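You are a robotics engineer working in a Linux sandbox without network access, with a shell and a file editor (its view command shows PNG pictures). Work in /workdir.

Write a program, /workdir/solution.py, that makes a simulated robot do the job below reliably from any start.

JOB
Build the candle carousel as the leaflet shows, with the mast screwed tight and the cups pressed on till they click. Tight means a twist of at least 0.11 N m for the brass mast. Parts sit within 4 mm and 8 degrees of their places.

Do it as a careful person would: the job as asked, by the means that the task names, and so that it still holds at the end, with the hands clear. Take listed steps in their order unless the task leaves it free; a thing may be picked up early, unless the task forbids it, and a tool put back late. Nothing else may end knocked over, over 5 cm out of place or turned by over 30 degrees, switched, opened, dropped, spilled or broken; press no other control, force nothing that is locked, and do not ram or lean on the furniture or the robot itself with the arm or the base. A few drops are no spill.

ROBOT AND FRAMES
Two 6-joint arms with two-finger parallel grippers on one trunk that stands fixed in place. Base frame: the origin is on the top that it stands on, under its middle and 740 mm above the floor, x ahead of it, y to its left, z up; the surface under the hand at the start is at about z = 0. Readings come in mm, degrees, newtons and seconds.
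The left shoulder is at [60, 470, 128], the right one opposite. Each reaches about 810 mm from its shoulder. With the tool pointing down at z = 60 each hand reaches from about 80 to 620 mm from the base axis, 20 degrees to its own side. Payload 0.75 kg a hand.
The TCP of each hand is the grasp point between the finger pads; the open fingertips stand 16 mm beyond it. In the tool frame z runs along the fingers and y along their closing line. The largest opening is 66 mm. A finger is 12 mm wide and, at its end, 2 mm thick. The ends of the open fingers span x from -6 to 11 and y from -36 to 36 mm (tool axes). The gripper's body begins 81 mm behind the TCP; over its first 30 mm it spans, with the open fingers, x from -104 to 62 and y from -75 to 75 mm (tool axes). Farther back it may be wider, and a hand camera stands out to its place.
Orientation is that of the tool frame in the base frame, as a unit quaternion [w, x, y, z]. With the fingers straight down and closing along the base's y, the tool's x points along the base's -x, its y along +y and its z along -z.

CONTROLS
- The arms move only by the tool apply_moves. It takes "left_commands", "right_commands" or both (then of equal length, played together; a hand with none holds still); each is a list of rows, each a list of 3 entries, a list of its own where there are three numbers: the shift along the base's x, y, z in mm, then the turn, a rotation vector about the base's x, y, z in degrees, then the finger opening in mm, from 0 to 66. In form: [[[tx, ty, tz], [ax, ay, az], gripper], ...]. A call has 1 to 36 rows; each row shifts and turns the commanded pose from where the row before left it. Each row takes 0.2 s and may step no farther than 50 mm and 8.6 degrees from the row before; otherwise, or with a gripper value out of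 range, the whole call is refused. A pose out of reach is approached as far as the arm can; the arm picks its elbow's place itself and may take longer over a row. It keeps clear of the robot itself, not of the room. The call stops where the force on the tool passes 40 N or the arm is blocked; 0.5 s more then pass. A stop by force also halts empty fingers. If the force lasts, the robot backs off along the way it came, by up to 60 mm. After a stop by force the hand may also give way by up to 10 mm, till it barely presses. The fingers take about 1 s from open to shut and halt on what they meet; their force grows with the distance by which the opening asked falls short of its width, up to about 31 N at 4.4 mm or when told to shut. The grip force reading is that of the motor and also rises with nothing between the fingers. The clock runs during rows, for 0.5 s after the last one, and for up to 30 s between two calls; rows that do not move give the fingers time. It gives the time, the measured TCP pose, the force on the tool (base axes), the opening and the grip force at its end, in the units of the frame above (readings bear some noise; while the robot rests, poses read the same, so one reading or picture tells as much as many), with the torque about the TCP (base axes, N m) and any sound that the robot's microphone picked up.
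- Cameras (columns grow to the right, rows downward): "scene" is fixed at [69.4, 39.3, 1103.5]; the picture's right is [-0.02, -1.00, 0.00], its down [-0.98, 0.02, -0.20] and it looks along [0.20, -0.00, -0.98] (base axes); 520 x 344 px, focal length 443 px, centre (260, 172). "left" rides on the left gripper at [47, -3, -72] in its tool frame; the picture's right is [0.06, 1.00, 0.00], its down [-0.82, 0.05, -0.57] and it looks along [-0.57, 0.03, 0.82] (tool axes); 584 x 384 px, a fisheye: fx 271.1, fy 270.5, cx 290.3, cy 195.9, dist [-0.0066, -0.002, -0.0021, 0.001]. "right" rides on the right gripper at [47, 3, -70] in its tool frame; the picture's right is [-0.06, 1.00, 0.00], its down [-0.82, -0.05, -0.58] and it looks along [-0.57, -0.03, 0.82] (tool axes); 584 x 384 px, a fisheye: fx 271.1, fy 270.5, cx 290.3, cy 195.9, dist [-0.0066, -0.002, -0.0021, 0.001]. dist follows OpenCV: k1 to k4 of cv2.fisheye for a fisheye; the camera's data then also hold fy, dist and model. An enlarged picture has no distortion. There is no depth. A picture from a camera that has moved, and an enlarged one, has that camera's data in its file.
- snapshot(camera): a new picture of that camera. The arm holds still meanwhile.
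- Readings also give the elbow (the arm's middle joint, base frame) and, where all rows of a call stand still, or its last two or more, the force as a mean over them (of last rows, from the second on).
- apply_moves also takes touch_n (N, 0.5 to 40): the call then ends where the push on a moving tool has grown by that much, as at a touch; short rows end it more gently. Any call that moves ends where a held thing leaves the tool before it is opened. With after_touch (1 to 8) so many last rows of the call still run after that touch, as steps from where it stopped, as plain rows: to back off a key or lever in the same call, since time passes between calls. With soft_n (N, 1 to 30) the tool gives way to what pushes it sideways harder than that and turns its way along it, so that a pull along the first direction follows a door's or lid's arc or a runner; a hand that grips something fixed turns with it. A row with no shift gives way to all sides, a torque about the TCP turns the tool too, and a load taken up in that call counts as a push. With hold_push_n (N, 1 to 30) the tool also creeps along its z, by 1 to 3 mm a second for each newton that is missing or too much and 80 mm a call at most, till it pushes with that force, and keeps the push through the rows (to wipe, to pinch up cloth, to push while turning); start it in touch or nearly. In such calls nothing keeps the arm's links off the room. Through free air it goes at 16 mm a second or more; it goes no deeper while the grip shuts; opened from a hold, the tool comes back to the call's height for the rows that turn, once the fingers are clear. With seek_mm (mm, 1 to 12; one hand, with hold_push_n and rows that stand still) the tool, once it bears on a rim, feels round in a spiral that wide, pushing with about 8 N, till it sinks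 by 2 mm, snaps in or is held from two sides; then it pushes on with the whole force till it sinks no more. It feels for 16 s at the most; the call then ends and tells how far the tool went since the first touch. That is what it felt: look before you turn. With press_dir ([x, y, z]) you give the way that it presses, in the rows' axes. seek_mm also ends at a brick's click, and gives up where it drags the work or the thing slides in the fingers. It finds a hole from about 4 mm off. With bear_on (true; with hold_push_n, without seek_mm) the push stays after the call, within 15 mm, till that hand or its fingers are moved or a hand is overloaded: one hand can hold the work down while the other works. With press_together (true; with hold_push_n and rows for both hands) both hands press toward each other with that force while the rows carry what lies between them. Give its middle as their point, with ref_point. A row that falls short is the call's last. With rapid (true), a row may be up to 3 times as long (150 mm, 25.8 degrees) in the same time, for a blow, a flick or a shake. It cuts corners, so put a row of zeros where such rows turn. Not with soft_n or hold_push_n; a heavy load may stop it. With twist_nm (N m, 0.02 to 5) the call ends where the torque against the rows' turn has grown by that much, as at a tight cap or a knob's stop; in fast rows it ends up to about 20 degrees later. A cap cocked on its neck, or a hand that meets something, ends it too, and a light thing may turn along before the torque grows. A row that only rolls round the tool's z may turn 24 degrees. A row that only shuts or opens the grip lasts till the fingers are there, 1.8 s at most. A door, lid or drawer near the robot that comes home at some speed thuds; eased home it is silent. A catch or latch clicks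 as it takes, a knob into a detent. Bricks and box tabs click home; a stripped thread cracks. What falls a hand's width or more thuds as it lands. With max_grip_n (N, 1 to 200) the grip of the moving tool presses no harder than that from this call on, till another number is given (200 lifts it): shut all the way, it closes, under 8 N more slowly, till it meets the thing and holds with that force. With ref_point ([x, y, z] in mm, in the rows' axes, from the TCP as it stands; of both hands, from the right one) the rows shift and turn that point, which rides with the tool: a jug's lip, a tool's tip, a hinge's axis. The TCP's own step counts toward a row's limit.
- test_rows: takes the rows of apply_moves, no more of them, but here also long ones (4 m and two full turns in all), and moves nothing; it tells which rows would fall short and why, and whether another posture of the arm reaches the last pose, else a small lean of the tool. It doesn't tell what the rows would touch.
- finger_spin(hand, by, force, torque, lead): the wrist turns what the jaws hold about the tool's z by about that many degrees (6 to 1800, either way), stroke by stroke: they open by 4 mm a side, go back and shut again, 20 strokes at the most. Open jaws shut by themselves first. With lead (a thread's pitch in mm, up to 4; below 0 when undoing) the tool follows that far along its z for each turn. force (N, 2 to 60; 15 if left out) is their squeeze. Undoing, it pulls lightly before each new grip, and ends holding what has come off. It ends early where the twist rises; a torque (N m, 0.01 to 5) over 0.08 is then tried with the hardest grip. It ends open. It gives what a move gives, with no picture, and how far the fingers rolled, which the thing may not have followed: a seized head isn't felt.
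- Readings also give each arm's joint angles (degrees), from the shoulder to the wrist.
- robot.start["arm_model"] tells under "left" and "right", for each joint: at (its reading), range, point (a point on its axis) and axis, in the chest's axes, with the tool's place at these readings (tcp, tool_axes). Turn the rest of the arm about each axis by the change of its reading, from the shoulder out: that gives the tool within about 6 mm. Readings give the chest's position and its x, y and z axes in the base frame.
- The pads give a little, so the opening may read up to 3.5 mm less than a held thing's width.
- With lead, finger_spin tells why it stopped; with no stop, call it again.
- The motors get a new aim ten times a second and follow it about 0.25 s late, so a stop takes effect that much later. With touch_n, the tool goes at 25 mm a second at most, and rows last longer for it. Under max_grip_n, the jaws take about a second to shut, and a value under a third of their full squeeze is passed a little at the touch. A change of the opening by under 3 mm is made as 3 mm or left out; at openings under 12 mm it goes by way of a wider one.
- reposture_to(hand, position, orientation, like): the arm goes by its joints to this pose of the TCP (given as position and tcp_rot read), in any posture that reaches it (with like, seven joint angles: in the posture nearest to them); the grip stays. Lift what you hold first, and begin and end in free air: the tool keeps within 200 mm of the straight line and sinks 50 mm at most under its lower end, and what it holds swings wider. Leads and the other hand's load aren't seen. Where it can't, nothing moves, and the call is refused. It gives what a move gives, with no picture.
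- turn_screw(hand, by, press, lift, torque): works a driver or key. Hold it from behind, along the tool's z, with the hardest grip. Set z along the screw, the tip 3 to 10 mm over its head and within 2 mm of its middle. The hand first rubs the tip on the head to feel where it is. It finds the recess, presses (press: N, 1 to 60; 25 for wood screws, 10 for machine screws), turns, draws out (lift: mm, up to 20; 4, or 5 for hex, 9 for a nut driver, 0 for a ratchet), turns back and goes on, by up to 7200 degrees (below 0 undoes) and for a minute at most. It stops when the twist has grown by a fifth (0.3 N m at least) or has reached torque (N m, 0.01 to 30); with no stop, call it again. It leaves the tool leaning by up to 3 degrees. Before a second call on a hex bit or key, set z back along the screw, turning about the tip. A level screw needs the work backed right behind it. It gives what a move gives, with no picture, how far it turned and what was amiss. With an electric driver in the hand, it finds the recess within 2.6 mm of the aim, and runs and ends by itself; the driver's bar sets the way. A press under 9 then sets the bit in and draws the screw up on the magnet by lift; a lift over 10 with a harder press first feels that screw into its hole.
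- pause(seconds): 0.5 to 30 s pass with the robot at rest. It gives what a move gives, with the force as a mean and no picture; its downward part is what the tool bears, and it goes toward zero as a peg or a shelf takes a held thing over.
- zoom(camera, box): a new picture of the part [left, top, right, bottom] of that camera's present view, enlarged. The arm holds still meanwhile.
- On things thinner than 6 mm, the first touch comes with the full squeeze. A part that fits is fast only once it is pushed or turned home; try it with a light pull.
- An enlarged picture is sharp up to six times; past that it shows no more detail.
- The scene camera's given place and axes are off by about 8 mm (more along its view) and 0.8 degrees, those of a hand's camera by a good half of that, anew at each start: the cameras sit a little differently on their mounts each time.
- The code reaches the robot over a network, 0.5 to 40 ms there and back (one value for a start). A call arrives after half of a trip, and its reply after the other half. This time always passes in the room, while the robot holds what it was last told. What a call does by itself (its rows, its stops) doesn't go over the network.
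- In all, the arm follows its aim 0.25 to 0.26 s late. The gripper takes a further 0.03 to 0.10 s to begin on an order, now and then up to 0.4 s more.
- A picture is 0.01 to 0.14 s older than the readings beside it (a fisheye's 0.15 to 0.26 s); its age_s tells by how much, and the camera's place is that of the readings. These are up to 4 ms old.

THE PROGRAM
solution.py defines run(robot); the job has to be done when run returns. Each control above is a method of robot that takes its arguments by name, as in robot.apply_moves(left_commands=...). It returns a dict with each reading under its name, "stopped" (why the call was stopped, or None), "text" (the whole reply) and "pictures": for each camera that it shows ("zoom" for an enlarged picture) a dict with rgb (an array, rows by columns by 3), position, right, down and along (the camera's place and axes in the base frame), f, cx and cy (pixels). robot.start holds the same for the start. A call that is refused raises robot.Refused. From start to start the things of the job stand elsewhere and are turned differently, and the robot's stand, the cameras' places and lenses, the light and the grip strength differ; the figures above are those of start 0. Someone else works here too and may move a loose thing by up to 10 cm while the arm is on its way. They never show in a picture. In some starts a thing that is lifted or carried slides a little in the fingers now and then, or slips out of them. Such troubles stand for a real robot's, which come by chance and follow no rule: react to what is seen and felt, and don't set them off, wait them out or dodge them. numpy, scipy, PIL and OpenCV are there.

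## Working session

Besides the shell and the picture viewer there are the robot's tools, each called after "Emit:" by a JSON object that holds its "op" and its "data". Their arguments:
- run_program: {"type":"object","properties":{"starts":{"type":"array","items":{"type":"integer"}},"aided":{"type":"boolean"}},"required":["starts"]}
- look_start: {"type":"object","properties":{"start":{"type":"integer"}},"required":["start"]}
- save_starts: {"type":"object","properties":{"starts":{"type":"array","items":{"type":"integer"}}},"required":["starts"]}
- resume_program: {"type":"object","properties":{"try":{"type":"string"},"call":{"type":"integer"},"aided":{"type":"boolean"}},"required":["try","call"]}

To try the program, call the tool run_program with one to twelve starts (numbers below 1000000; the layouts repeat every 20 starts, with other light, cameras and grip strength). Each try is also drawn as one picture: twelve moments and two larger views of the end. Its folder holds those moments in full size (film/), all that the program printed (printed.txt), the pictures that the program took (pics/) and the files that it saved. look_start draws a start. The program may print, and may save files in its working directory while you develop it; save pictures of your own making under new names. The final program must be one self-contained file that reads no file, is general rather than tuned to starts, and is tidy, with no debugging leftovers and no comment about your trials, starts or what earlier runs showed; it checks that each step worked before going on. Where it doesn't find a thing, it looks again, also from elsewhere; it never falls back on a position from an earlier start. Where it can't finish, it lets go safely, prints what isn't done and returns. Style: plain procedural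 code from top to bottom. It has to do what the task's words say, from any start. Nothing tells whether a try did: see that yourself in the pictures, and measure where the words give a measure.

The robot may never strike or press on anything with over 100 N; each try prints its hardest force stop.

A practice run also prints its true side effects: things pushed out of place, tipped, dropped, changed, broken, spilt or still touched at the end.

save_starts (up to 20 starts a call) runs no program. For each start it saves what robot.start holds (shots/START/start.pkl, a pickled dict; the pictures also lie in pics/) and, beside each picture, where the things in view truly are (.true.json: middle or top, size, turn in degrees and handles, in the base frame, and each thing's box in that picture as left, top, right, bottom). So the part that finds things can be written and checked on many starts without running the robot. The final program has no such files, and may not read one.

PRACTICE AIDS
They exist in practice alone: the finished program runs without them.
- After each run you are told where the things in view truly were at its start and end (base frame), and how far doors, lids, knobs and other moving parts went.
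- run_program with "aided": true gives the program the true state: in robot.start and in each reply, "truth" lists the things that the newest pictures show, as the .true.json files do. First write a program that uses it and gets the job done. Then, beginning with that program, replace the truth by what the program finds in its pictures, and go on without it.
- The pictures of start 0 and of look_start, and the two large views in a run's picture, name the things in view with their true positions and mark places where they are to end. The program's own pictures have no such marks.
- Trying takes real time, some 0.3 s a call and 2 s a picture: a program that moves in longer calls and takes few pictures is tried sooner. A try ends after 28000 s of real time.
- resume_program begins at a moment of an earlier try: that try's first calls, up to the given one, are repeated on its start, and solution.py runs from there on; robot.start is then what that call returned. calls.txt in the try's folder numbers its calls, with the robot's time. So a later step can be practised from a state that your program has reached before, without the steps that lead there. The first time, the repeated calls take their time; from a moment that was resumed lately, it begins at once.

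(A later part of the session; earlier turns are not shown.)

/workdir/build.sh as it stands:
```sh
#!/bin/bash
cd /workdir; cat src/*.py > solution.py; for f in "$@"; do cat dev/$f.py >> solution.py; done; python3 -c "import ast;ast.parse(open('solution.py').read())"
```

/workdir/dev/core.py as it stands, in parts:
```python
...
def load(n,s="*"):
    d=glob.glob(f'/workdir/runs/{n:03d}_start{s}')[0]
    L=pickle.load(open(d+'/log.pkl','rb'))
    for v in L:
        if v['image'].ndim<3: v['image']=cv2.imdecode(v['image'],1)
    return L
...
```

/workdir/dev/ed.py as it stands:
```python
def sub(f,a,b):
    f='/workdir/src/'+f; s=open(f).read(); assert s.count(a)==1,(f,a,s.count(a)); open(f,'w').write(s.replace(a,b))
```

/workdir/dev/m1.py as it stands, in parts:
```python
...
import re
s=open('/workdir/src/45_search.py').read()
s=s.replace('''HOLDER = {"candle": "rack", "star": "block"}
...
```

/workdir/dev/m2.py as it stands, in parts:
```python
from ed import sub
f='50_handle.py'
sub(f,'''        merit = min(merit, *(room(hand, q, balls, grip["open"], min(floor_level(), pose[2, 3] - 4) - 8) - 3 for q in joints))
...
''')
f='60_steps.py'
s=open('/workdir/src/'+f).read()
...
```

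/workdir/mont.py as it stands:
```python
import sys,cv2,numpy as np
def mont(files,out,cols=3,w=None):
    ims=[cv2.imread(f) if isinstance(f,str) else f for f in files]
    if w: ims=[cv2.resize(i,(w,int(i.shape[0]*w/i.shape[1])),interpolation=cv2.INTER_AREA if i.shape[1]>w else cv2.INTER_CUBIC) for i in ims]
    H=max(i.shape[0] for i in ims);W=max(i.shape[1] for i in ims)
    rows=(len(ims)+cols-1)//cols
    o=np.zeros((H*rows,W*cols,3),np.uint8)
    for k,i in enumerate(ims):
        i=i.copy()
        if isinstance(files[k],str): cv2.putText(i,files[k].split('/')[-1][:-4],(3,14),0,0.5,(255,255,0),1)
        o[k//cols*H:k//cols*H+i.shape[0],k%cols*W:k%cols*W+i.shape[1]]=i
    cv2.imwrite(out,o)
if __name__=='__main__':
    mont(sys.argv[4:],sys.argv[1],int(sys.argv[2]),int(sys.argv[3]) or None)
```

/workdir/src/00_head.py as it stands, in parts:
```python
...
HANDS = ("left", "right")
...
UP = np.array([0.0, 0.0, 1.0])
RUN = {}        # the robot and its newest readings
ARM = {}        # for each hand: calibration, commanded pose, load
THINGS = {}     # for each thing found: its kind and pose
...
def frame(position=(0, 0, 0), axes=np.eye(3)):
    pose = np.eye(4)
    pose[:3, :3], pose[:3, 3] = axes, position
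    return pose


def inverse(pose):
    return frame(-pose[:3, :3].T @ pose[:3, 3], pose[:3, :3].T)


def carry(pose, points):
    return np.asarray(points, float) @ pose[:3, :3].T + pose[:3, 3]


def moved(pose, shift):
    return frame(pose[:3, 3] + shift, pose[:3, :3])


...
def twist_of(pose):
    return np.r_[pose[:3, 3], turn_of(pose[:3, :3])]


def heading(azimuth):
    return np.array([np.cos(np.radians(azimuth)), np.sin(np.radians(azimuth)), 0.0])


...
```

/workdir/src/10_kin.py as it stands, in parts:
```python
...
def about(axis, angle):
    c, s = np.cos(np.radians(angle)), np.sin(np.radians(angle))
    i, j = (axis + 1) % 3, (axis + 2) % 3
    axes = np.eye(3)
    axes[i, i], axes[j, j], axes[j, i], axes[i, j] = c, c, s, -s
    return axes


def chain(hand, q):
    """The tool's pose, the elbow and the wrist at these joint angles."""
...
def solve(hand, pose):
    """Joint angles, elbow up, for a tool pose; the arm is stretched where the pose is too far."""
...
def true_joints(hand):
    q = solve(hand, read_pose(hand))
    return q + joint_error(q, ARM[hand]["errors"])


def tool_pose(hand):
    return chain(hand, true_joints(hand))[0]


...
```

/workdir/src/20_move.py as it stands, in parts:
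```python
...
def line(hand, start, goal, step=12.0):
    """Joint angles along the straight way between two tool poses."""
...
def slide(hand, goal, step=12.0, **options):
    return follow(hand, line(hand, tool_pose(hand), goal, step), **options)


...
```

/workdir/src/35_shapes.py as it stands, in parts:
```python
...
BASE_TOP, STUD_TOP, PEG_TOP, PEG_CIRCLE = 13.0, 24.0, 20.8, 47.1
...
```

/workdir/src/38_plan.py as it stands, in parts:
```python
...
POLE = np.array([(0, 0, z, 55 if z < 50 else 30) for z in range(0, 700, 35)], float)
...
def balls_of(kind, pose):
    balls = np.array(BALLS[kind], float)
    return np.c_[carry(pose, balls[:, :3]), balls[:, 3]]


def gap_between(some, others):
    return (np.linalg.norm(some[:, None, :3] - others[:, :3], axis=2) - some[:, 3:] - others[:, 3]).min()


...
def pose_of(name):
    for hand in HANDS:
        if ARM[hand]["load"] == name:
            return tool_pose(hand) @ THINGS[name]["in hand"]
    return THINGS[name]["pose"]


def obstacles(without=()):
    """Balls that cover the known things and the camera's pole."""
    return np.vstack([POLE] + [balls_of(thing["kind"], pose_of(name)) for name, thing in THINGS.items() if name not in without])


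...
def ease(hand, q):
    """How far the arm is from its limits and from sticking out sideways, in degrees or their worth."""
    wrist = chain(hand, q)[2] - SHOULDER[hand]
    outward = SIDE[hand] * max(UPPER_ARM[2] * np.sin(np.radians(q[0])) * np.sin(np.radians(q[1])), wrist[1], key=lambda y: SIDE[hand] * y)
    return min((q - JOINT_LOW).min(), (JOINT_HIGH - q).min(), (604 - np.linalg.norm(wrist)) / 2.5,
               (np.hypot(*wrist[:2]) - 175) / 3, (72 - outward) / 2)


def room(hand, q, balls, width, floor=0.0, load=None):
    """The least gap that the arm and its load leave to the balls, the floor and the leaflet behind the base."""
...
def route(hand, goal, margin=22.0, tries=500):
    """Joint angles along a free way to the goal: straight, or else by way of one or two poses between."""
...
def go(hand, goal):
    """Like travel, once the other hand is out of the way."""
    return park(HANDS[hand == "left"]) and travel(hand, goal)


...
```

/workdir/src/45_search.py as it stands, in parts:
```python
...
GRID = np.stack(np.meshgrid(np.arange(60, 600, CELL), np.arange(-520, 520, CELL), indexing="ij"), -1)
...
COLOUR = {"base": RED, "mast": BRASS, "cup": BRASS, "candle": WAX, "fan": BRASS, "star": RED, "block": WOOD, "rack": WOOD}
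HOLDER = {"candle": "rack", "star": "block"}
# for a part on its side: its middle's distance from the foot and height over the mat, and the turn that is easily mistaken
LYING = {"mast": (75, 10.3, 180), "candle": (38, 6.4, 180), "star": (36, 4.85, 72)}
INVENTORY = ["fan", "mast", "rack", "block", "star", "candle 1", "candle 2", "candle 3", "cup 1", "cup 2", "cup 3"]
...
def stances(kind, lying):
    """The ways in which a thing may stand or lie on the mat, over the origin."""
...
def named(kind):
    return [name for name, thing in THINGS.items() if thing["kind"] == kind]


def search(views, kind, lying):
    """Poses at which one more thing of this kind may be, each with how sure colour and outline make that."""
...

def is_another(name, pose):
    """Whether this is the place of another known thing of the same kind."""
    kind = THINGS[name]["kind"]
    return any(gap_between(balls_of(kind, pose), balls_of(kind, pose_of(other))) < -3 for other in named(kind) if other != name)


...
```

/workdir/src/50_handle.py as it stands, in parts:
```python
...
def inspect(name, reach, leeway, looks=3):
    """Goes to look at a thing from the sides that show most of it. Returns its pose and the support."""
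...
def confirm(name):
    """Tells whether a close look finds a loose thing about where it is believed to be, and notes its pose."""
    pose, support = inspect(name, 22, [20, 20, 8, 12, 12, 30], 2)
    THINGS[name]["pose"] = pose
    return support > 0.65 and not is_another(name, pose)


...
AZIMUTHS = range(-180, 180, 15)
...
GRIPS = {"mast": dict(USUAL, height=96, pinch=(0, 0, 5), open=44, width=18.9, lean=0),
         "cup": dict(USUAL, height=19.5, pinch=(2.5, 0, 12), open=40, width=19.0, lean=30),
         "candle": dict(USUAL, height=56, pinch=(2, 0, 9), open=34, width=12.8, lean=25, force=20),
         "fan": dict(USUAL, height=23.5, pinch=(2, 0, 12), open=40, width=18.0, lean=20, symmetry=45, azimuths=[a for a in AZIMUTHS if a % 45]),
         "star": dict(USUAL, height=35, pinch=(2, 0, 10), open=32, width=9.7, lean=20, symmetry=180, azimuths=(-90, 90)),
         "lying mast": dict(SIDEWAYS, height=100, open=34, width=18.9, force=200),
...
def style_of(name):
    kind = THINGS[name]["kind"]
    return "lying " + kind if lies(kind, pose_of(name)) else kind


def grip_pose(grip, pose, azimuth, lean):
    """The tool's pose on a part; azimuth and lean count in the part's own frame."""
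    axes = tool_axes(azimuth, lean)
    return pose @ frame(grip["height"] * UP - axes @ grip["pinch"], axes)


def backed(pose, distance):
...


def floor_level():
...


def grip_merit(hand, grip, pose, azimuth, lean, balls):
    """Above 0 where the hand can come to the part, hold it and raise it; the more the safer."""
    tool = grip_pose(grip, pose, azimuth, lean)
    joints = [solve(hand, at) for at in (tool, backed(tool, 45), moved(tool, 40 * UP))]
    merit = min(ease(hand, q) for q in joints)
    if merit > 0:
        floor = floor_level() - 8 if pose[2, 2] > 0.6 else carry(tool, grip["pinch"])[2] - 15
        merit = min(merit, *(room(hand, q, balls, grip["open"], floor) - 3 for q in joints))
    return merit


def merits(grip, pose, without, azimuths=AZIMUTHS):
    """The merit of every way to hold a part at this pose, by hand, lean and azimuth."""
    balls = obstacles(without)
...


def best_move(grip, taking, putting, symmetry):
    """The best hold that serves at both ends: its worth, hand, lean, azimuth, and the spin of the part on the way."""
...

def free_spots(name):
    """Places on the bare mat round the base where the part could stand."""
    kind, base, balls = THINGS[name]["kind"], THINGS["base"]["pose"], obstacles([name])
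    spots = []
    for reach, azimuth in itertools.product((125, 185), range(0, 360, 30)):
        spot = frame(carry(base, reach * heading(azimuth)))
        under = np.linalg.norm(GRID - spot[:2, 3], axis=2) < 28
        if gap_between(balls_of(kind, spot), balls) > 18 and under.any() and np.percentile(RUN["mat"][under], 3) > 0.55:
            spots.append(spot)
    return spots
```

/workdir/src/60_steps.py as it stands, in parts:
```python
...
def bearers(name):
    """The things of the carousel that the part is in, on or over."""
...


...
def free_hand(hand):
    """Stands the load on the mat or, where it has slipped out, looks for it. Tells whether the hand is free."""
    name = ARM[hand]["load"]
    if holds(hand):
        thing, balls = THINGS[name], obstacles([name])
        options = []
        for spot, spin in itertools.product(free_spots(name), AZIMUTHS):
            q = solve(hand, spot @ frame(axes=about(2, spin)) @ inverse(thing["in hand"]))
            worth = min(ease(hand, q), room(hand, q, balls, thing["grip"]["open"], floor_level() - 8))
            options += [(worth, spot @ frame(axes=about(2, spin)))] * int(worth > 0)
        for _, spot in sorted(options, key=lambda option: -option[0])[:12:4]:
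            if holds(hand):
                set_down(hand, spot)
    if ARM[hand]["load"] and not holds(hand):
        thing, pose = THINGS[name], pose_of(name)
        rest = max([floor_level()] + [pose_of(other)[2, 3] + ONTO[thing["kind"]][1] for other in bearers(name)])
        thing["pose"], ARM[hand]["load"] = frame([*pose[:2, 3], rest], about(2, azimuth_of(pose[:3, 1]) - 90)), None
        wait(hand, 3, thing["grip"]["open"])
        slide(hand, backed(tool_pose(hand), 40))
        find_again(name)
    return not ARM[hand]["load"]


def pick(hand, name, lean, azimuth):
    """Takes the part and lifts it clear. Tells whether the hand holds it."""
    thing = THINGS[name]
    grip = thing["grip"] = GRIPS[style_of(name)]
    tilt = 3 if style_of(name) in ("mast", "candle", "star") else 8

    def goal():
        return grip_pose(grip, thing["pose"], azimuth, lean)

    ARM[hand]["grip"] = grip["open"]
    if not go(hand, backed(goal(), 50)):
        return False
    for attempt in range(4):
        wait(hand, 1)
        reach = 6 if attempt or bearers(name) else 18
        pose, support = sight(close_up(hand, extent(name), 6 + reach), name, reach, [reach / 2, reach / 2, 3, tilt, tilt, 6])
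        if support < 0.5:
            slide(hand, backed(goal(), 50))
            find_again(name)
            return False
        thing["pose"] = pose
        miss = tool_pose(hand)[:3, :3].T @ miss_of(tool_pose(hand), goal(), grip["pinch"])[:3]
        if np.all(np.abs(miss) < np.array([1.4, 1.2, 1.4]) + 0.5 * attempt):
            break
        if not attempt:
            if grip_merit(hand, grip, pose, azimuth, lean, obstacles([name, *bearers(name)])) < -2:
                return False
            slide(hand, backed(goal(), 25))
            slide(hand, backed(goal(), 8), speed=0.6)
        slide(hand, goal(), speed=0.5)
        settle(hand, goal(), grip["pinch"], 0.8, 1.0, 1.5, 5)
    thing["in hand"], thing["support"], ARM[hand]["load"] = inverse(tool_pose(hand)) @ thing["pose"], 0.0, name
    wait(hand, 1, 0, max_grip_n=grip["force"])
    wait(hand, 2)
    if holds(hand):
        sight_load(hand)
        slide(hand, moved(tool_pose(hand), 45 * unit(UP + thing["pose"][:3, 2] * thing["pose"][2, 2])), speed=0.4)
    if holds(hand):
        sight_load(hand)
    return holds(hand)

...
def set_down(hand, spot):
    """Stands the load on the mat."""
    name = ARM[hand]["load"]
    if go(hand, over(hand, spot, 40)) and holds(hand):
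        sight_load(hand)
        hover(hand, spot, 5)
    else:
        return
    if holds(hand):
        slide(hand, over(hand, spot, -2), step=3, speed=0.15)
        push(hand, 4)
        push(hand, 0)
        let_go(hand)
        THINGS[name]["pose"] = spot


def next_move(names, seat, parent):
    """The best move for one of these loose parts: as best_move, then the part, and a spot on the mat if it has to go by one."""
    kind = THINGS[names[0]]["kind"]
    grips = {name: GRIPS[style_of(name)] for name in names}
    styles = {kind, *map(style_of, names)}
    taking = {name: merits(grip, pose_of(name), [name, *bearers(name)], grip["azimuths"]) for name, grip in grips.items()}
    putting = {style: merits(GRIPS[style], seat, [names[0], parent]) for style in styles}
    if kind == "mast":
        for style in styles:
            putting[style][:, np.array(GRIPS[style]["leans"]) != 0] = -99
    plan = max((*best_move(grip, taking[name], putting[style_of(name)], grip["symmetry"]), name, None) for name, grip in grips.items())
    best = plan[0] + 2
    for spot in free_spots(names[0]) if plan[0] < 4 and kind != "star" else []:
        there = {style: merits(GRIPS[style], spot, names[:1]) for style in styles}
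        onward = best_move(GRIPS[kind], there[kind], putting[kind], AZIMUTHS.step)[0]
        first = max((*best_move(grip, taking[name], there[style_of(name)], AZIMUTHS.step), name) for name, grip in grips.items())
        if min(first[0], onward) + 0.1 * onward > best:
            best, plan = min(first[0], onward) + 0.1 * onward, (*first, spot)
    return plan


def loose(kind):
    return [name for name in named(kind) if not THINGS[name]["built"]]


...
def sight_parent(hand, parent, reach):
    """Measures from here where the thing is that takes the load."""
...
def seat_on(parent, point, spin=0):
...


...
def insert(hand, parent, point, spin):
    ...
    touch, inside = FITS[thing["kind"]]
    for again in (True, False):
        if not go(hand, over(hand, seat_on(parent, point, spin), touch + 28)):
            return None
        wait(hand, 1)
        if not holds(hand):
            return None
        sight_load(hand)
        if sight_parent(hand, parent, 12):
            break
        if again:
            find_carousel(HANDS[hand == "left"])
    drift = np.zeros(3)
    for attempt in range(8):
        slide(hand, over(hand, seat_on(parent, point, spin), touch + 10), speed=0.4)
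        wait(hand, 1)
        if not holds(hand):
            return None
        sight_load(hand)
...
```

```bash
cd /workdir/dev; cat > s7.py <<'EOF'
from core import *
import time
def st(run,start,n):
    S=pickle.load(open('/workdir/runs/%03d_start%d/states.pkl'%(run,start),'rb'))
    a,t,r=pickle.loads(S[n]); ARM.update(a); THINGS.clear(); THINGS.update(t); RUN.update(r)
    RUN['read']={}
    for h in HANDS:
        p=chain(h,ARM[h]['command'])[0]; x,y,z,w=Rotation.from_matrix(p[:3,:3]).as_quat()
        RUN['read'].update({h+'_position':p[:3,3],h+'_tcp_rot':[w,x,y,z],h+'_gripper_width':ARM[h]['grip']})
    return sorted(S)
if __name__=='__main__':
    print(st(36,13,478)); print(RUN['floor'])
    g=GRIPS['lying candle']; goal=backed(grip_pose(g,pose_of('candle 1'),0,70),50); h='right'
    print(twist_of(goal),solve(h,goal),ease(h,solve(h,goal)),true_joints(h),tool_pose(h)[:3,3],tool_pose('left')[:3,3])
    balls=obstacles(); print(room(h,solve(h,goal),balls,34,35),room(h,true_joints(h),balls,34,35))
    t=time.time(); print(route(h,goal) is not None,time.time()-t)
    for q in line(h,tool_pose(h),goal,20): print(q,round(ease(h,q)),round(room(h,q,balls,34,35)))
EOF
python3 s7.py
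```

```text
[101, 117, 129, 199, 205, 220, 246, 249, 263, 285, 288, 301, 321, 324, 341, 347, 409, 436, 439, 453, 475, 478]
35.0
[ 430.57  -80.18   72.99   20.7  -157.37    3.91] [ 42.82  66.38  11.31  11.46 120.92  32.12] -2.6900675259797993 [ 40.75  41.05  50.5   41.36  89.73 -96.21] [382.09 -18.03 156.64] [272.21 359.31 306.22]
-36.65872066708402 40.4354116871396
False 1.730520486831665
[ 40.84  40.19  52.03  39.95  88.33 -91.98] 14 40
[ 40.96  39.46  53.29  38.49  87.11 -87.61] 15 39
[ 41.11  38.87  54.32  36.97  86.06 -83.1 ] 16 38
[ 41.28  38.41  55.11  35.41  85.2  -78.47] 17 38
[ 41.47  38.08  55.68  33.8   84.53 -73.74] 17 37
[ 41.68  37.88  56.04  32.16  84.06 -68.93] 17 38
[ 41.9   37.8   56.2   30.51  83.8  -64.05] 18 38
[ 42.12  37.86  56.15  28.84  83.74 -59.11] 18 38
[ 42.35  38.04  55.9   27.19  83.88 -54.14] 17 37
[ 42.57  38.35  55.46  25.55  84.24 -49.14] 17 38
[ 42.79  38.79  54.82  23.95  84.81 -44.15] 16 39
[ 43.    39.36  53.99  22.41  85.58 -39.16] 16 40
[ 43.19  40.05  52.97  20.92  86.56 -34.19] 15 41
[ 43.36  40.88  51.74  19.51  87.74 -29.26] 14 42
[ 43.51  41.85  50.31  18.19  89.12 -24.36] 13 43
[ 43.64  42.95  48.67  16.96  90.69 -19.52] 12 45
[ 43.74  44.2   46.8   15.83  92.46 -14.71] 11 45
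[43.8  45.59 44.69 14.81 94.41 -9.96] 9 39
[43.84 47.15 42.3  13.9  96.57 -5.24] 8 28
[43.84 48.9  39.6  13.12 98.94 -0.56] 7 17
[ 43.8   50.87  36.49  12.46 101.55   4.1 ] 5 7
[ 43.73  53.14  32.84  11.93 104.47   8.76] 3 -2
[ 43.62  55.85  28.34  11.56 107.84  13.47] 2 -11
[ 43.48  59.49  22.    11.4  112.13  18.34] 0 -20
[ 43.29  65.3   11.31  11.64 118.59  23.72] -3 -27
[ 43.07  65.83  11.31  11.49 119.76  27.91] -3 -32
[ 42.82  66.38  11.31  11.46 120.92  32.12] -3 -37
```

```bash
cd /workdir; for s in 1 3; do echo == $s; grep -n -B9 -A9 "left the tool\|has left" runs/036_start$s/log.txt | cut -c1-170 | head -60; done; grep -c "left the tool" runs/03[0-6]*/log.txt | grep -v ":0"
```

```text
== 1
258- 429         < confirm True
259- 429       < survey None
260- 429     < find_again None
261- 429   < free_hand True
262- 429   > fetch (cup [332.2 -80.4  22.5   0.    0.    0.4] base)
263- 429     > pick (right cup 3 50 0)
264- 432         sight #113 cup 3 0.74 d[-0.3  0.6  0.3] tilt 0.2 at [ 385.5 -308.7    9. ]  [385, -309, 24] y-169 t0 z9
265- 439         sight #114 cup 3 0.78 d[ 0.1 -0.3  0.1] tilt 0.2 at [ 385.7 -309.     9.2]  [385, -309, 24] y-169 t0 z9
266- 442         sight_load #115 0.76 d[-0.5  0.7 -0.2] turn 0.5 tilt 0.2 open 17.6  [384, -308, 24] y-169 t0 z9
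267: 443       !! apply_moves ['stopped in row 5 (right hand): the held thing left the tool; the commanded pose is now the measured one']
268- 443         holds LOST open 0.0
269- 443         holds LOST open 0.0
270- 443     < pick False
271- 443     > free_hand (right)
272- 443         holds LOST open 0.0
273- 443         holds LOST open 0.0
274- 445       > find_again (cup 3)
275- 445         > confirm (cup 3)
276- 445           > inspect (cup 3 22 (20 20 8 12 12 30) 2)
277- 449               sight #116 cup 3 0.78 d[ 0.9 -0.3  0.3] tilt 0.4 at [ 385.  -308.6    8.6]  [383, -308, 24] y-180 t0 z9
278- 449           < inspect ([ 385.  -308.6    8.6    0.1   -0.4   -0.3] 0.78)
279- 449         < confirm True
280- 449       < find_again None
281- 449     < free_hand True
282- 449     > pick (right cup 3 50 0)
283- 452         sight #117 cup 3 0.75 d[-0.8  0.9  0.2] tilt 0.1 at [ 384.2 -307.6    8.8]  [383, -308, 24] y-180 t0 z9
284- 458         sight #118 cup 3 0.79 d[-0.1 -0.   0.5] tilt 0.1 at [ 384.1 -307.7    9.3]  [383, -308, 24] y-180 t0 z9
285- 461         sight_load #119 0.77 d[-0.3  0.2 -0.4] turn 0.2 tilt 0.2 open 17.2  [383, -307, 24] y-180 t0 z9
286: 462       !! apply_moves ['stopped in row 5 (right hand): the held thing left the tool; the commanded pose is now the measured one']
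287- 462         holds LOST open 0.0
288- 462         holds LOST open 0.0
289- 462     < pick False
290- 462     > free_hand (right)
291- 462         holds LOST open 0.0
292- 462         holds LOST open 0.0
293- 464       > find_again (cup 3)
294- 464         > confirm (cup 3)
295- 464           > inspect (cup 3 22 (20 20 8 12 12 30) 2)
== 3
175- 336     < free_hand True
176- 336     > pick (right cup 1 50 120)
177- 339         sight #90 cup 1 0.85 d[0.5 0.1 0.3] tilt 0.5 at [218.  -37.3  10.2]  [217, -39, 24] y74 t0 z9
178- 344         sight #91 cup 1 0.82 d[ 0.1 -0.2  0.6] tilt 0.4 at [218.1 -37.5  10.8]  [217, -39, 24] y74 t0 z9
179- 347         sight_load #92 0.82 d[ 0.1 -0.3 -0.1] turn 0.3 tilt 0.8 open 17.8  [218, -38, 24] y74 t0 z9
180- 349         sight_load #93 0.82 d[ 0.  0. -0.] turn 0.0 tilt 0.4 open 17.8  [216, -39, 67] y74 t0 z52
181- 349     < pick True
182- 349   < fetch (right 0)
183- 349   > insert (right base [47.1  0.  14.2] 0)
184: 350     !! apply_moves ['heard: thud', 'stopped in row 8 (right hand): the held thing left the tool; the commanded pose is now the measured one']
185- 350       travel FAILED right [ 405.1    4.8   87.3 -124.4   72.5   58.3]
186- 350   < insert None
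187- 350   > free_hand (right)
188- 350       holds LOST open 0.0
189- 350       holds LOST open 0.0
190- 352     > find_again (cup 1)
191- 352       > confirm (cup 1)
192- 352         > inspect (cup 1 22 (20 20 8 12 12 30) 2)
193- 356             sight #94 cup 1 0.81 d[-16.6  -0.8   1.1] tilt 0.1 at [263.8 -26.7  10.3]  [263, -27, 24] y79 t0 z9
194- 356         < inspect ([263.8 -26.7  10.3  -0.1  -0.1  -3.7] 0.81)
195- 356       < confirm True
196- 356     < find_again None
197- 356   < free_hand True
198- 356   > fetch (cup [401.8  10.7  23.4   0.    0.   -0.4] base)
199- 356     > pick (right cup 1 50 30)
200- 359         sight #95 cup 1 0.81 d[0.2 0.1 0.1] tilt 0.2 at [264.  -26.6  10.4]  [263, -27, 24] y79 t0 z9
201- 364         sight #96 cup 1 0.85 d[ 0.  -0.1  0.4] tilt 0.2 at [264.  -26.7  10.7]  [263, -27, 24] y79 t0 z9
202- 367         sight_load #97 0.80 d[-0.5  0.4 -0.3] turn 0.1 tilt 0.3 open 17.8  [263, -26, 24] y79 t0 z9
203: 368       !! apply_moves ['stopped in row 5 (right hand): the held thing left the tool; the commanded pose is now the measured one']
204- 368         holds LOST open 0.0
205- 368         holds LOST open 0.0
206- 368     < pick False
207- 368     > free_hand (right)
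208- 368         holds LOST open 0.0
209- 368         holds LOST open 0.0
210- 370       > find_again (cup 1)
211- 370         > confirm (cup 1)
212- 370           > inspect (cup 1 22 (20 20 8 12 12 30) 2)
runs/033_start22/log.txt:1
runs/036_start1/log.txt:2
runs/036_start3/log.txt:2
runs/036_start9/log.txt:1
```

```bash
cd /workdir; awk '/> screw_tight/{f=1} f{print} /< screw_tight/{exit}' runs/036_start10/log.txt | cut -c1-190 | awk 'NR<70'
```

```text
 145   > screw_tight (left)
 146       push F10 at [0.1 0.3 4.4] tilt [-0.3 -0.3] [-0.1, 0.5, 6.3]
 147       roll j5 150 twist 0.005 open 18.0 tcp [356.   60.5 126.1] [355, 60, 21] y-90 t0 z9 [355, 60, 102] y-111 t0 z27
 148       push F0 at [-0.  -0.1  4.3] tilt [-0.2  0.3] [3.5, -6.5, 1.2]
 150       roll j5 -150 twist 0.029 open 33.8 tcp [355.8  60.2 126.4] [355, 60, 21] y-90 t0 z9 [355, 60, 102] y-111 t0 z27
 151       sight #48 mast 0.85 d[ 1.1  1.  -0. ] tilt 0.4 at [356.7  61.2  27. ]  [355, 60, 102] y-111 t0 z27
 159       push F10 at [ 2.2 -0.4  4.2] tilt [-0.7  0.1] [-2.3, 3.6, 4.2]
 160       roll j5 150 twist 0.036 open 18.6 tcp [356.   59.9 125.4] [355, 60, 21] y-90 t0 z9 [355, 60, 101] y-48 t0 z26
 161       push F0 at [2.9 2.6 3.1] tilt [-1.4 -1.4] [3.2, -4.3, 1.4]
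 163       roll j5 -150 twist 0.031 open 33.5 tcp [357.   59.9 125. ] [355, 60, 21] y-90 t0 z9 [355, 60, 101] y-48 t0 z26
 164       sight #49 mast 0.87 d[-2.2 -2.2  0.6] tilt 0.4 at [356.3  60.7  26.4]  [355, 60, 101] y-48 t0 z26
 172       push F10 at [0.1 0.1 4.6] tilt [0.2 0.1] [-5.3, 6.4, -0.4]
 173       roll j5 150 twist 0.048 open 18.6 tcp [355.5  60.1 125. ] [355, 60, 21] y-90 t0 z9 [355, 60, 100] y13 t0 z25
 174       push F0 at [0.3 2.  3.4] tilt [-0.2 -1.3] [-0.5, 0.4, 0.0]
 176       roll j5 -150 twist 0.007 open 34.4 tcp [354.9  59.5 125.8] [355, 60, 21] y-90 t0 z9 [355, 60, 100] y13 t0 z25
 177       sight #50 mast 0.86 d[ 0.2 -1.  -0.7] tilt 0.4 at [356.2  61.3  25.3]  [355, 60, 100] y13 t0 z25
 185       push F10 at [ 0.6 -0.7  2.5] tilt [-0.   0.5] [3.9, -5.8, 10.9]
 186       roll j5 150 twist 0.050 open 18.6 tcp [355.6  60.1 124.2] [355, 60, 21] y-90 t0 z9 [355, 60, 100] y76 t0 z25
 187       push F0 at [0.9 1.7 1.3] tilt [-0.4 -1. ] [2.1, -3.4, 1.9]
 189       roll j5 -150 twist -0.010 open 33.5 tcp [355.2  59.5 124.4] [355, 60, 21] y-90 t0 z9 [355, 60, 100] y76 t0 z25
 190       sight #51 mast 0.87 d[ 0.  -1.3  0.5] tilt 0.4 at [356.5  60.7  24.5]  [355, 60, 100] y76 t0 z25
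 198       push F10 at [-1.3  2.6  1.8] tilt [ 0.3 -0.4] [7.1, -10.1, 10.6]
 199       roll j5 150 twist -0.007 open 18.6 tcp [350.7  59.2 122.5] [350, 59, 21] y-94 t0 z9 [351, 59, 99] y132 t0 z24
 200       push F0 at [-6.8  2.2  0.3] tilt [ 0.2 -1.9] [1.7, -2.3, -0.7]
 202       roll j5 -150 twist -0.008 open 33.5 tcp [349.5  60.7 123.8] [350, 59, 21] y-94 t0 z9 [350, 59, 99] y132 t0 z24
 203       sight #52 mast 0.88 d[ 2.8 -2.1  0.5] tilt 0.4 at [351.7  60.3  23.5]  [350, 59, 99] y132 t0 z24
 211       push F10 at [-5.   2.2  1.1] tilt [ 0.3 -0.3] [0.8, -0.7, 6.2]
 212     !! apply_moves ['stopped in row 25 (left hand): the torque grew by the amount asked; the commanded pose is now the measured one']
 212       roll j5 132 twist -0.132 open 16.4 tcp [350.9  57.4 121.3] [342, 58, 21] y-101 t0 z9 [342, 58, 98] y-86 t0 z23
 213       push F0 at [-3.5  1.5 -1. ] tilt [-0.8 -2.5] [-0.9, 2.6, -2.5]
 216       roll j5 -150 twist -0.039 open 34.4 tcp [351.   58.7 123. ] [342, 58, 21] y-101 t0 z9 [342, 58, 98] y-86 t0 z23
 217       sight #53 mast 0.85 d[-8.4 -3.6  1.5] tilt 0.4 at [343.8  58.2  23.1]  [342, 58, 98] y-86 t0 z23
 226       push F10 at [-12.5  -4.3   0.7] tilt [-0.   0.5] [3.6, -3.8, 9.8]
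 227       roll j5 -147 twist 0.159 open 18.0 tcp [343.6  55.3 121.9] [342, 58, 21] y-101 t0 z9 [342, 58, 98] y-88 t0 z23
 228       roll j5 -144 twist 0.178 open 18.0 tcp [343.4  55.2 121.9] [342, 58, 21] y-101 t0 z9 [342, 58, 98] y-91 t0 z23
 229       roll j5 -141 twist 0.199 open 18.0 tcp [343.3  55.3 121.9] [342, 58, 21] y-101 t0 z9 [342, 58, 98] y-93 t0 z23
 230       roll j5 -138 twist 0.203 open 18.0 tcp [343.2  55.1 121.8] [342, 58, 21] y-101 t0 z9 [342, 58, 98] y-95 t0 z23
 230   < screw_tight True
```

```bash
cd /workdir; ls runs | sed 's/_start/ /' | awk '{a[$1]=a[$1]" "$2} END{for(k in a) print k,a[k]}' | sort | tail -16; grep -c "left the tool" runs/*/log.txt 2>/dev/null | grep -v ":0"; for f in runs/0[23]*/log.txt; do grep -H "sight_load" $f | python3 -c "
import sys,re
for l in sys.stdin:
    m=re.search(r'd\[([^\]]*)\]',l)
    if m:
        v=[float(x) for x in m.group(1).split()]
        if sum(x*x for x in v)>25: print(l.strip()[:170])
"; done | head -40
```

```text
021  12
022  12
023  12
024  12
025  12
026  12
027  12
028  0 1 10 11 14 2 3 4 6 7 8 9
029  0 12 2 3 7 9
030  0 1 10 11 13 14 15 4 5 6 8 9
031  10 11 14 2 4 5 6 8
032  6
033  22 23 26 27 28 30 34 37
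034  0 1 12 15 16 17 18 19 3 7
035  0 1 15 2 3 4 5 6 7 8
036  1 10 12 13 14 16 3 9
runs/029_start9/log.txt:1
runs/033_start22/log.txt:1
runs/036_start1/log.txt:2
runs/036_start3/log.txt:2
runs/036_start9/log.txt:1
runs/029_start9/log.txt:  88         sight_load #31 0.50 d[ 3.8 -2.3 -6.3] turn 1.4 tilt 0.8 open 18.2  [244, 148, 107] y-92 t1 z32
runs/029_start9/log.txt:  95       sight_load #34 0.90 d[-0.8  0.9 -9.9] turn 0.6 tilt 0.9 open 17.8  [305, 8, 104] y-92 t1 z29
runs/030_start1/log.txt: 518       sight_load #134 0.74 d[ 0.2  2.5 -6.6] turn 4.1 tilt 4.6 open 9.0  [356, -41, 250] y-90 t4 z219
runs/030_start10/log.txt: 586       sight_load #158 0.63 d[-0.1  0.7 -5.4] turn 0.8 tilt 1.4 open 9.0  [352, 63, 245] y-89 t1 z215
runs/030_start14/log.txt: 504       sight_load #132 0.65 d[ 0.   2.2 -5.3] turn 1.8 tilt 2.5 open 9.1  [355, 59, 233] y-91 t5 z201
runs/030_start6/log.txt: 558       sight_load #151 0.69 d[ 0.2  0.5 -6.3] turn 0.3 tilt 0.4 open 9.0  [354, 11, 244] y-90 t2 z213
runs/033_start22/log.txt: 472       sight_load #136 0.69 d[0.2 2.9 4.5] turn 0.6 tilt 0.5 open 8.8  [353, 62, 251] y-93 t3 z220
runs/033_start26/log.txt: 616       sight_load #176 0.75 d[ 0.  -0.2 -6.3] turn 1.0 tilt 0.9 open 9.0  [354, 10, 246] y-90 t1 z216
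runs/033_start26/log.txt: 682         sight_load #198 0.76 d[-0.5 -1.2 -5.5] turn 1.9 tilt 11.1 open 9.0  [360, 16, 247] y-90 t11 z213
runs/033_start28/log.txt: 468         sight_load #136 0.81 d[-0.4 -5.8 -3.3] turn 6.3 tilt 6.1 open 8.8  [355, 63, 208] y-87 t6 z175
runs/033_start37/log.txt: 358         sight_load #96 0.75 d[  1.1 -10.7  -0.5] turn 8.1 tilt 2.9 open 8.9  [306, 12, 208] y92 t3 z176
runs/034_start1/log.txt:  91         sight_load #33 0.87 d[  0.5  -1.8 -24.8] turn 0.4 tilt 0.3 open 18.2  [294, 95, 105] y-85 t0 z30
runs/034_start17/log.txt: 237       sight_load #59 0.74 d[-0.  -1.3 -5.9] turn 2.5 tilt 1.6 open 8.9  [306, 12, 238] y90 t1 z207
runs/035_start1/log.txt: 117         sight_load #41 0.91 d[  0.7  -0.4 -19.8] turn 0.7 tilt 0.1 open 18.0  [294, 95, 108] y-85 t0 z33
runs/035_start1/log.txt: 319       sight_load #79 0.83 d[-0.6  0.1 -9.3] turn 1.7 tilt 1.9 open 17.2  [331, 2, 60] y56 t2 z44
runs/035_start3/log.txt: 141         sight_load #46 0.87 d[ -0.7   2.7 -22.8] turn 1.3 tilt 1.5 open 18.1  [309, 116, 104] y-92 t1 z29
runs/036_start12/log.txt: 719         sight_load #186 0.57 d[-8.2  6.   5.7] turn 9.0 tilt 9.2 open 11.6  [349, 10, 112] y-90 t0 z74
runs/036_start12/log.txt: 728       sight_load #191 0.63 d[-2.9 -5.6  3.3] turn 5.5 tilt 5.5 open 11.6  [278, -33, 110] y-173 t6 z72
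runs/036_start12/log.txt: 736       sight_load #193 0.86 d[-0.3 -0.3  7.6] turn 0.3 tilt 0.1 open 11.6  [281, -28, 91] y-173 t0 z53
runs/036_start13/log.txt: 422       sight_load #113 0.83 d[ 4.7 -2.5 -1.1] turn 4.7 tilt 4.0 open 11.6  [282, 48, 107] y-81 t4 z69
runs/036_start3/log.txt: 669       sight_load #181 0.87 d[ 5.3  1.5 -1.1] turn 5.9 tilt 5.6 open 11.6  [329, -29, 113] y93 t6 z75
runs/036_start9/log.txt: 803         sight_load #215 0.64 d[-2.7  6.3 -0.5] turn 8.9 tilt 87.4 open 43.6  [349, 133, 56] y121 t89 z50
```

```bash
cd /workdir; cp -r src src_bak_036; cd dev; cat ed.py; cat > p1.py <<'EOF'
from ed import sub
sub('45_search','''def is_another(name, pose):
    """Whether this is the place of another known thing of the same kind."""
    kind = THINGS[name]["kind"]
    return any(gap_between(balls_of(kind, pose), balls_of(kind, pose_of(other))) < -3 for other in named(kind) if other != name)
''','''def collides(name, pose):
    """Whether the thing, at this pose, would be inside another known one."""
    kind = THINGS[name]["kind"]
    body = balls_of(kind, pose)
    in_base = carry(inverse(THINGS["base"]["pose"]), body[:, :3])
    related = [other for other, thing in THINGS.items() if other in (name, "base") or {kind, thing["kind"]} in NESTED]
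    return np.any((np.hypot(*in_base[:, :2].T) < 70) & (in_base[:, 2] < BASE_TOP - 1)) or gap_between(body, obstacles(related)) < -6
''')
sub('45_search','''HOLDER = {"candle": "rack", "star": "block"}
''','''HOLDER = {"candle": "rack", "star": "block"}
NESTED = [{"candle", "rack"}, {"star", "block"}, {"candle", "cup"}, {"fan", "mast"}, {"star", "fan"}]
''')
sub('45_search','not is_another(name, pose)','not collides(name, pose)')
sub('50_handle','''    """Tells whether a close look finds a loose thing about where it is believed to be, and notes its pose."""
    pose, support = inspect(name, 22, [20, 20, 8, 12, 12, 30], 2)
    THINGS[name]["pose"] = pose
    return support > 0.65 and not is_another(name, pose)
''','''    """Tells whether two close looks find a loose thing about where it is believed to be, and notes its pose."""
    for reach, leeway in ((22, [20, 20, 8, 12, 12, 30]), (8, [8, 8, 4, 5, 5, 5])):
        pose, support = inspect(name, reach, leeway, 2)
        if support < 0.62 or collides(name, pose):
            return False
        THINGS[name]["pose"] = pose
    return True
''')
sub('50_handle','''    merit = min(ease(hand, q) for q in joints)
    if merit > 0:
        floor = floor_level() - 8 if pose[2, 2] > 0.6 else carry(tool, grip["pinch"])[2] - 15
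        merit = min(merit, *(room(hand, q, balls, grip["open"], floor) - 3 for q in joints))
    return merit
''','''    merit = min(ease(hand, q) for q in joints)
    if merit < -2:
        return -99.0
    floor = floor_level() - 8 if pose[2, 2] > 0.6 else carry(tool, grip["pinch"])[2] - 15
    return min(merit, *(room(hand, q, balls, grip["open"], floor) - 3 for q in joints))
''')
sub('50_handle','''def free_spots(name):
    """Places on the bare mat round the base where the part could stand."""
    kind, base, balls = THINGS[name]["kind"], THINGS["base"]["pose"], obstacles([name])
    spots = []
    for reach, azimuth in itertools.product((125, 185), range(0, 360, 30)):
        spot = frame(carry(base, reach * heading(azimuth)))
        under = np.linalg.norm(GRID - spot[:2, 3], axis=2) < 28
        if gap_between(balls_of(kind, spot), balls) > 18 and under.any() and np.percentile(RUN["mat"][under], 3) > 0.55:
            spots.append(spot)
    return spots
''','''def free_spots(name, lying):
    """Poses on the bare mat round the base in which the part could stand or lie."""
    kind, base, balls = THINGS[name]["kind"], THINGS["base"]["pose"], obstacles([name])
    spots = []
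    for reach, azimuth in itertools.product((125, 185), range(0, 360, 30)):
        place = carry(base, reach * heading(azimuth)) * [1, 1, 0]
        under = np.linalg.norm(GRID - place[:2], axis=2) < 28
        if under.any() and np.percentile(RUN["mat"][under], 3) > 0.55:
            poses = [moved(pose, place) for pose in (stances(kind, True)[::3] if lying else [frame(floor_level() * UP)])]
            spots += [pose for pose in poses if gap_between(balls_of(kind, pose), balls) > 18]
    return spots
''')
sub('60_steps','''        thing, balls = THINGS[name], obstacles([name])
        options = []
        for spot, spin in itertools.product(free_spots(name), AZIMUTHS):
''','''        thing, balls = THINGS[name], obstacles([name])
        options = []
        for spot, spin in itertools.product(free_spots(name, False), AZIMUTHS):
''')
sub('60_steps','''    ARM[hand]["grip"] = grip["open"]
    if not go(hand, backed(goal(), 50)):
        return False
''','''    ARM[hand]["grip"] = grip["open"]
    if not go(hand, backed(goal(), 50)):
        thing.setdefault("barred", []).append((HANDS.index(hand), grip["leans"].index(lean), AZIMUTHS.index(azimuth)))
        return False
''')
sub('60_steps','''        if support < 0.5:
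            slide(hand, backed(goal(), 50))''','''        if support < 0.5 or collides(name, pose):
            slide(hand, backed(goal(), 50))''')
sub('60_steps','''    thing["in hand"], thing["support"], ARM[hand]["load"] = inverse(tool_pose(hand)) @ thing["pose"], 0.0, name
''','''    thing.update({"in hand": inverse(tool_pose(hand)) @ thing["pose"], "support": 0.0, "barred": []})
    ARM[hand]["load"] = name
''')
import re
s=open('../src/60_steps.py').read()
a=s.index('def next_move'); b=s.index('def loose')
s=s[:a]+'''def ways_to_take(name):
    """The merits of all holds on a loose part, but for those that the hand has found no way to."""
    grip = GRIPS[style_of(name)]
    ways = merits(grip, pose_of(name), [name, *bearers(name)], grip["azimuths"])
    for hand, lean, azimuth in THINGS[name].get("barred", []):
        ways[hand, max(lean - 1, 0):lean + 2, azimuth] = -99
    return ways


def next_move(names, seat, parent):
    """The best move for one of these loose parts: as best_move, then the part, and a spot on the mat if it has to go by one."""
    kind = THINGS[names[0]]["kind"]
    grips, taking = {name: GRIPS[style_of(name)] for name in names}, {name: ways_to_take(name) for name in names}
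    styles = {kind, *map(style_of, names)}
    putting = {style: merits(GRIPS[style], seat, [names[0], parent]) for style in styles}
    if kind == "mast":
        for style in styles:
            putting[style][:, np.array(GRIPS[style]["leans"]) != 0] = -99
    plan = max((*best_move(grip, taking[name], putting[style_of(name)], grip["symmetry"]), name, None) for name, grip in grips.items())
    best, anywhere = plan[0] + 2, putting
    for spot in free_spots(names[0], False) if plan[0] < 4 and kind != "star" else []:
        there = {style: merits(GRIPS[style], spot, names[:1]) for style in styles}
        anywhere = {style: np.maximum(anywhere[style], there[style]) for style in styles}
        onward = best_move(GRIPS[kind], there[kind], putting[kind], AZIMUTHS.step)[0]
        first = max((*best_move(grip, taking[name], there[style_of(name)], AZIMUTHS.step), name) for name, grip in grips.items())
        if min(first[0], onward) + 0.1 * onward > best:
            best, plan = min(first[0], onward) + 0.1 * onward, (*first, spot)
    for name, grip in grips.items():
        for spot in free_spots(name, True) if best < 0 and style_of(name) != kind else []:
            there = merits(grip, spot, [name], grip["azimuths"])
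            onward, first = best_move(grip, there, anywhere[style_of(name)], AZIMUTHS.step)[0], best_move(grip, taking[name], there, 180)
            if min(first[0], onward) + 0.1 * onward > best:
                best, plan = min(first[0], onward) + 0.1 * onward, (*first, name, spot)
    return plan


'''+s[b:]
open('../src/60_steps.py','w').write(s)
sub('60_steps','''        if sight_parent(hand, parent, 12):
            break
''','''        if sight_parent(hand, parent, 12) or parent != "base" and sight_parent(hand, "base", 12):
            break
''')
sub('60_steps','''    """Stands the load on the mat."""''','''    """Puts the load down on the mat."""''')
EOF
python3 p1.py
cat > s8.py <<'EOF'
from s7 import *
st(36,13,478); t=time.time()
p=next_move(['candle 1'],seat_on('cup 2',[0,0,11]),'cup 2'); print(p[:6],p[6] if p[6] is None else twist_of(p[6]),time.time()-t)
THINGS['candle 1']['pose']=p[6]@frame(axes=about(2,p[4]))
p=next_move(['candle 1'],seat_on('cup 2',[0,0,11]),'cup 2'); print(p[:6],p[6] if p[6] is None else twist_of(p[6]),time.time()-t)
EOF
python3 s8.py
```

```text
def sub(f,a,b):
    f='/workdir/src/'+f; s=open(f).read(); assert s.count(a)==1,(f,a,s.count(a)); open(f,'w').write(s.replace(a,b))
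(np.float64(-2.08070375109948), 'right', 70, 0, 0, 'candle 1') [ 307.88 -117.61    8.75    0.      0.      0.  ] 6.999568939208984
(np.float64(16.25), 'right', 20, 60, 0, 'candle 1') None 7.469318151473999Traceback (most recent call last):
  File "/workdir/dev/p1.py", line 2, in <module>
    sub('45_search','''def is_another(name, pose):
    ~~~^^^^^^^^^^^^^^^^^^^^^^^^^^^^^^^^^^^^^^^^^^^
        """Whether this is the place of another known thing of the same kind."""
        ^^^^^^^^^^^^^^^^^^^^^^^^^^^^^^^^^^^^^^^^^^^^^^^^^^^^^^^^^^^^^^^^^^^^^^^^
    ...<8 lines>...
        return np.any((np.hypot(*in_base[:, :2].T) < 70) & (in_base[:, 2] < BASE_TOP - 1)) or gap_between(body, obstacles(related)) < -6
        ^^^^^^^^^^^^^^^^^^^^^^^^^^^^^^^^^^^^^^^^^^^^^^^^^^^^^^^^^^^^^^^^^^^^^^^^^^^^^^^^^^^^^^^^^^^^^^^^^^^^^^^^^^^^^^^^^^^^^^^^^^^^^^^^
    ''')
    ^^^^
  File "/workdir/dev/ed.py", line 2, in sub
    f='/workdir/src/'+f; s=open(f).read(); assert s.count(a)==1,(f,a,s.count(a)); open(f,'w').write(s.replace(a,b))
                           ~~~~^^^
FileNotFoundError: [Errno 2] No such file or directory: '/workdir/src/45_search'
```

```bash
cd /workdir/dev; cat > ed.py <<'EOF'
def sub(f,a,b):
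    f='/workdir/src/'+f+('' if f.endswith('.py') else '.py'); s=open(f).read(); assert s.count(a)==1,(f,a,s.count(a)); open(f,'w').write(s.replace(a,b))
EOF
python3 p1.py; python3 s8.py
```

```text
(np.float64(-2.0372073646618354), 'right', 100, 0, 0, 'candle 1') [ 209.94   34.45   15.15  100.84   41.77 -100.84] 8.751279592514038
(np.float64(7.923346727033573), 'right', 90, 0, 15, 'candle 1') None 9.335580348968506
```

```bash
cd /workdir/dev; cat > s8.py <<'EOF'
from s7 import *
st(36,13,478); t=time.time()
g=GRIPS['lying candle']; p=pose_of('candle 1'); print(twist_of(p),p[:3,2],p[:3,0])
print(ways_to_take('candle 1').max(2))
for l in (80,90,100,110):
    tool=grip_pose(g,p,0,l); h='right'
    for at in (tool,backed(tool,45)):
        q=solve(h,at); print(l,q,ease(h,q),{n:round(room(h,q,balls_of(THINGS[n]['kind'],pose_of(n)),28,-100)) for n in THINGS}, room(h,q,POLE,28,carry(tool,g['pinch'])[2]-15))
EOF
python3 s8.py
```

```text
[ 355.89 -100.17   17.07  -11.95   90.84   11.66] [ 0.97  0.26 -0.02] [-0.02 -0.01 -1.  ]
[[-99.   -99.   -99.   -99.   -99.   -99.   -99.   -99.   -99.   -99.  ]
 [-99.   -99.   -99.   -99.   -99.   -99.   -34.13  -8.6   -0.37  -5.33]]
80 [45.41 47.34 54.91  5.75 87.64 29.68] 16.55164594432158 {'base': -31, 'fan': -31, 'mast': -31, 'rack': -31, 'block': -31, 'star': -31, 'candle 2': -31, 'candle 3': -31, 'cup 1': -31, 'cup 2': -31, 'cup 3': -31, 'candle 1': -31} -31.132770108894825
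80 [44.95 47.83 45.46  5.71 96.59 30.12] 9.907465563399455 {'base': -12, 'fan': -12, 'mast': -12, 'rack': -12, 'block': -12, 'star': -12, 'candle 2': -12, 'candle 3': -12, 'cup 1': -12, 'cup 2': -12, 'cup 3': -12, 'candle 1': -12} -11.544679093212508
90 [47.45 39.67 68.28  0.79 73.24 32.22] 25.332121011774554 {'base': -6, 'fan': -6, 'mast': -6, 'rack': -6, 'block': -6, 'star': -6, 'candle 2': -6, 'candle 3': -6, 'cup 1': -6, 'cup 2': -6, 'cup 3': -6, 'candle 1': -6} -5.598385536745489
90 [47.38 37.3  63.69  0.77 80.21 32.26] 24.102270239675864 {'base': 21, 'fan': 21, 'mast': 21, 'rack': 21, 'block': 21, 'star': 21, 'candle 2': 21, 'candle 3': 21, 'cup 1': 21, 'cup 2': 21, 'cup 3': 21, 'candle 1': 21} 20.538880093458374
100 [49.76 33.71 79.44 -5.65 59.9  37.31] 31.28739977219687 {'base': 21, 'fan': 21, 'mast': 21, 'rack': 3, 'block': 21, 'star': 21, 'candle 2': 21, 'candle 3': 21, 'cup 1': 21, 'cup 2': 21, 'cup 3': 21, 'candle 1': 7} 10.299301123580653
100 [50.21 29.55 77.63 -5.42 65.88 37.14] 35.453582967364795 {'base': 50, 'fan': 53, 'mast': 40, 'rack': 25, 'block': 53, 'star': 53, 'candle 2': 53, 'candle 3': 45, 'cup 1': 53, 'cup 2': 53, 'cup 3': 53, 'candle 1': 35} 52.98982307631089
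110 [ 52.31  29.26  89.07 -15.15  47.71  46.17] 33.70889468455416 {'base': 24, 'fan': 26, 'mast': 26, 'rack': -2, 'block': 26, 'star': 26, 'candle 2': 26, 'candle 3': 22, 'cup 1': 26, 'cup 2': 26, 'cup 3': 26, 'candle 1': 7} 9.036407517431776
110 [ 53.41  23.76  89.34 -14.36  53.02  45.69] 39.01624444768075 {'base': 46, 'fan': 63, 'mast': 31, 'rack': 20, 'block': 63, 'star': 63, 'candle 2': 63, 'candle 3': 45, 'cup 1': 63, 'cup 2': 63, 'cup 3': 63, 'candle 1': 32} 51.68802505315122
```

```bash
cd /workdir/dev; python3 - <<'EOF'
from ed import sub
sub('50_handle','"leans": (-70, -60, -50, -40, *range(60, 111, 10))','"leans": (*range(-110, -39, 10), *range(60, 111, 10))')
EOF
cat > s8.py <<'EOF'
from s7 import *
st(36,13,478); t=time.time()
print(ways_to_take('candle 1').max(2))
p=next_move(['candle 1'],seat_on('cup 2',[0,0,11]),'cup 2'); print(p[:6],p[6] if p[6] is None else twist_of(p[6]),time.time()-t)
THINGS['candle 1']['pose']=p[6]@frame(axes=about(2,p[4]))
p=next_move(['candle 1'],seat_on('cup 2',[0,0,11]),'cup 2'); print(p[:6],p[6] if p[6] is None else twist_of(p[6]),time.time()-t)
EOF
python3 s8.py
```

```text
[[-99.   -99.   -99.   -99.   -99.   -99.   -99.   -99.   -99.   -99.   -99.   -99.   -99.   -99.  ]
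 [ -7.1   -2.13   0.48   2.23 -99.   -99.   -99.   -99.   -99.   -99.   -34.13  -8.6   -0.37  -5.33]]
(np.float64(-0.30242566353012146), 'right', -80, -180, 0, 'candle 1') [ 209.94   34.45   15.15  100.84   41.77 -100.84] 10.775696039199829
(np.float64(7.923346727033573), 'right', 90, 0, 15, 'candle 1') None 11.478455066680908
```

```bash
cd /workdir; ./build.sh h e10
```

```text
(no output)
```

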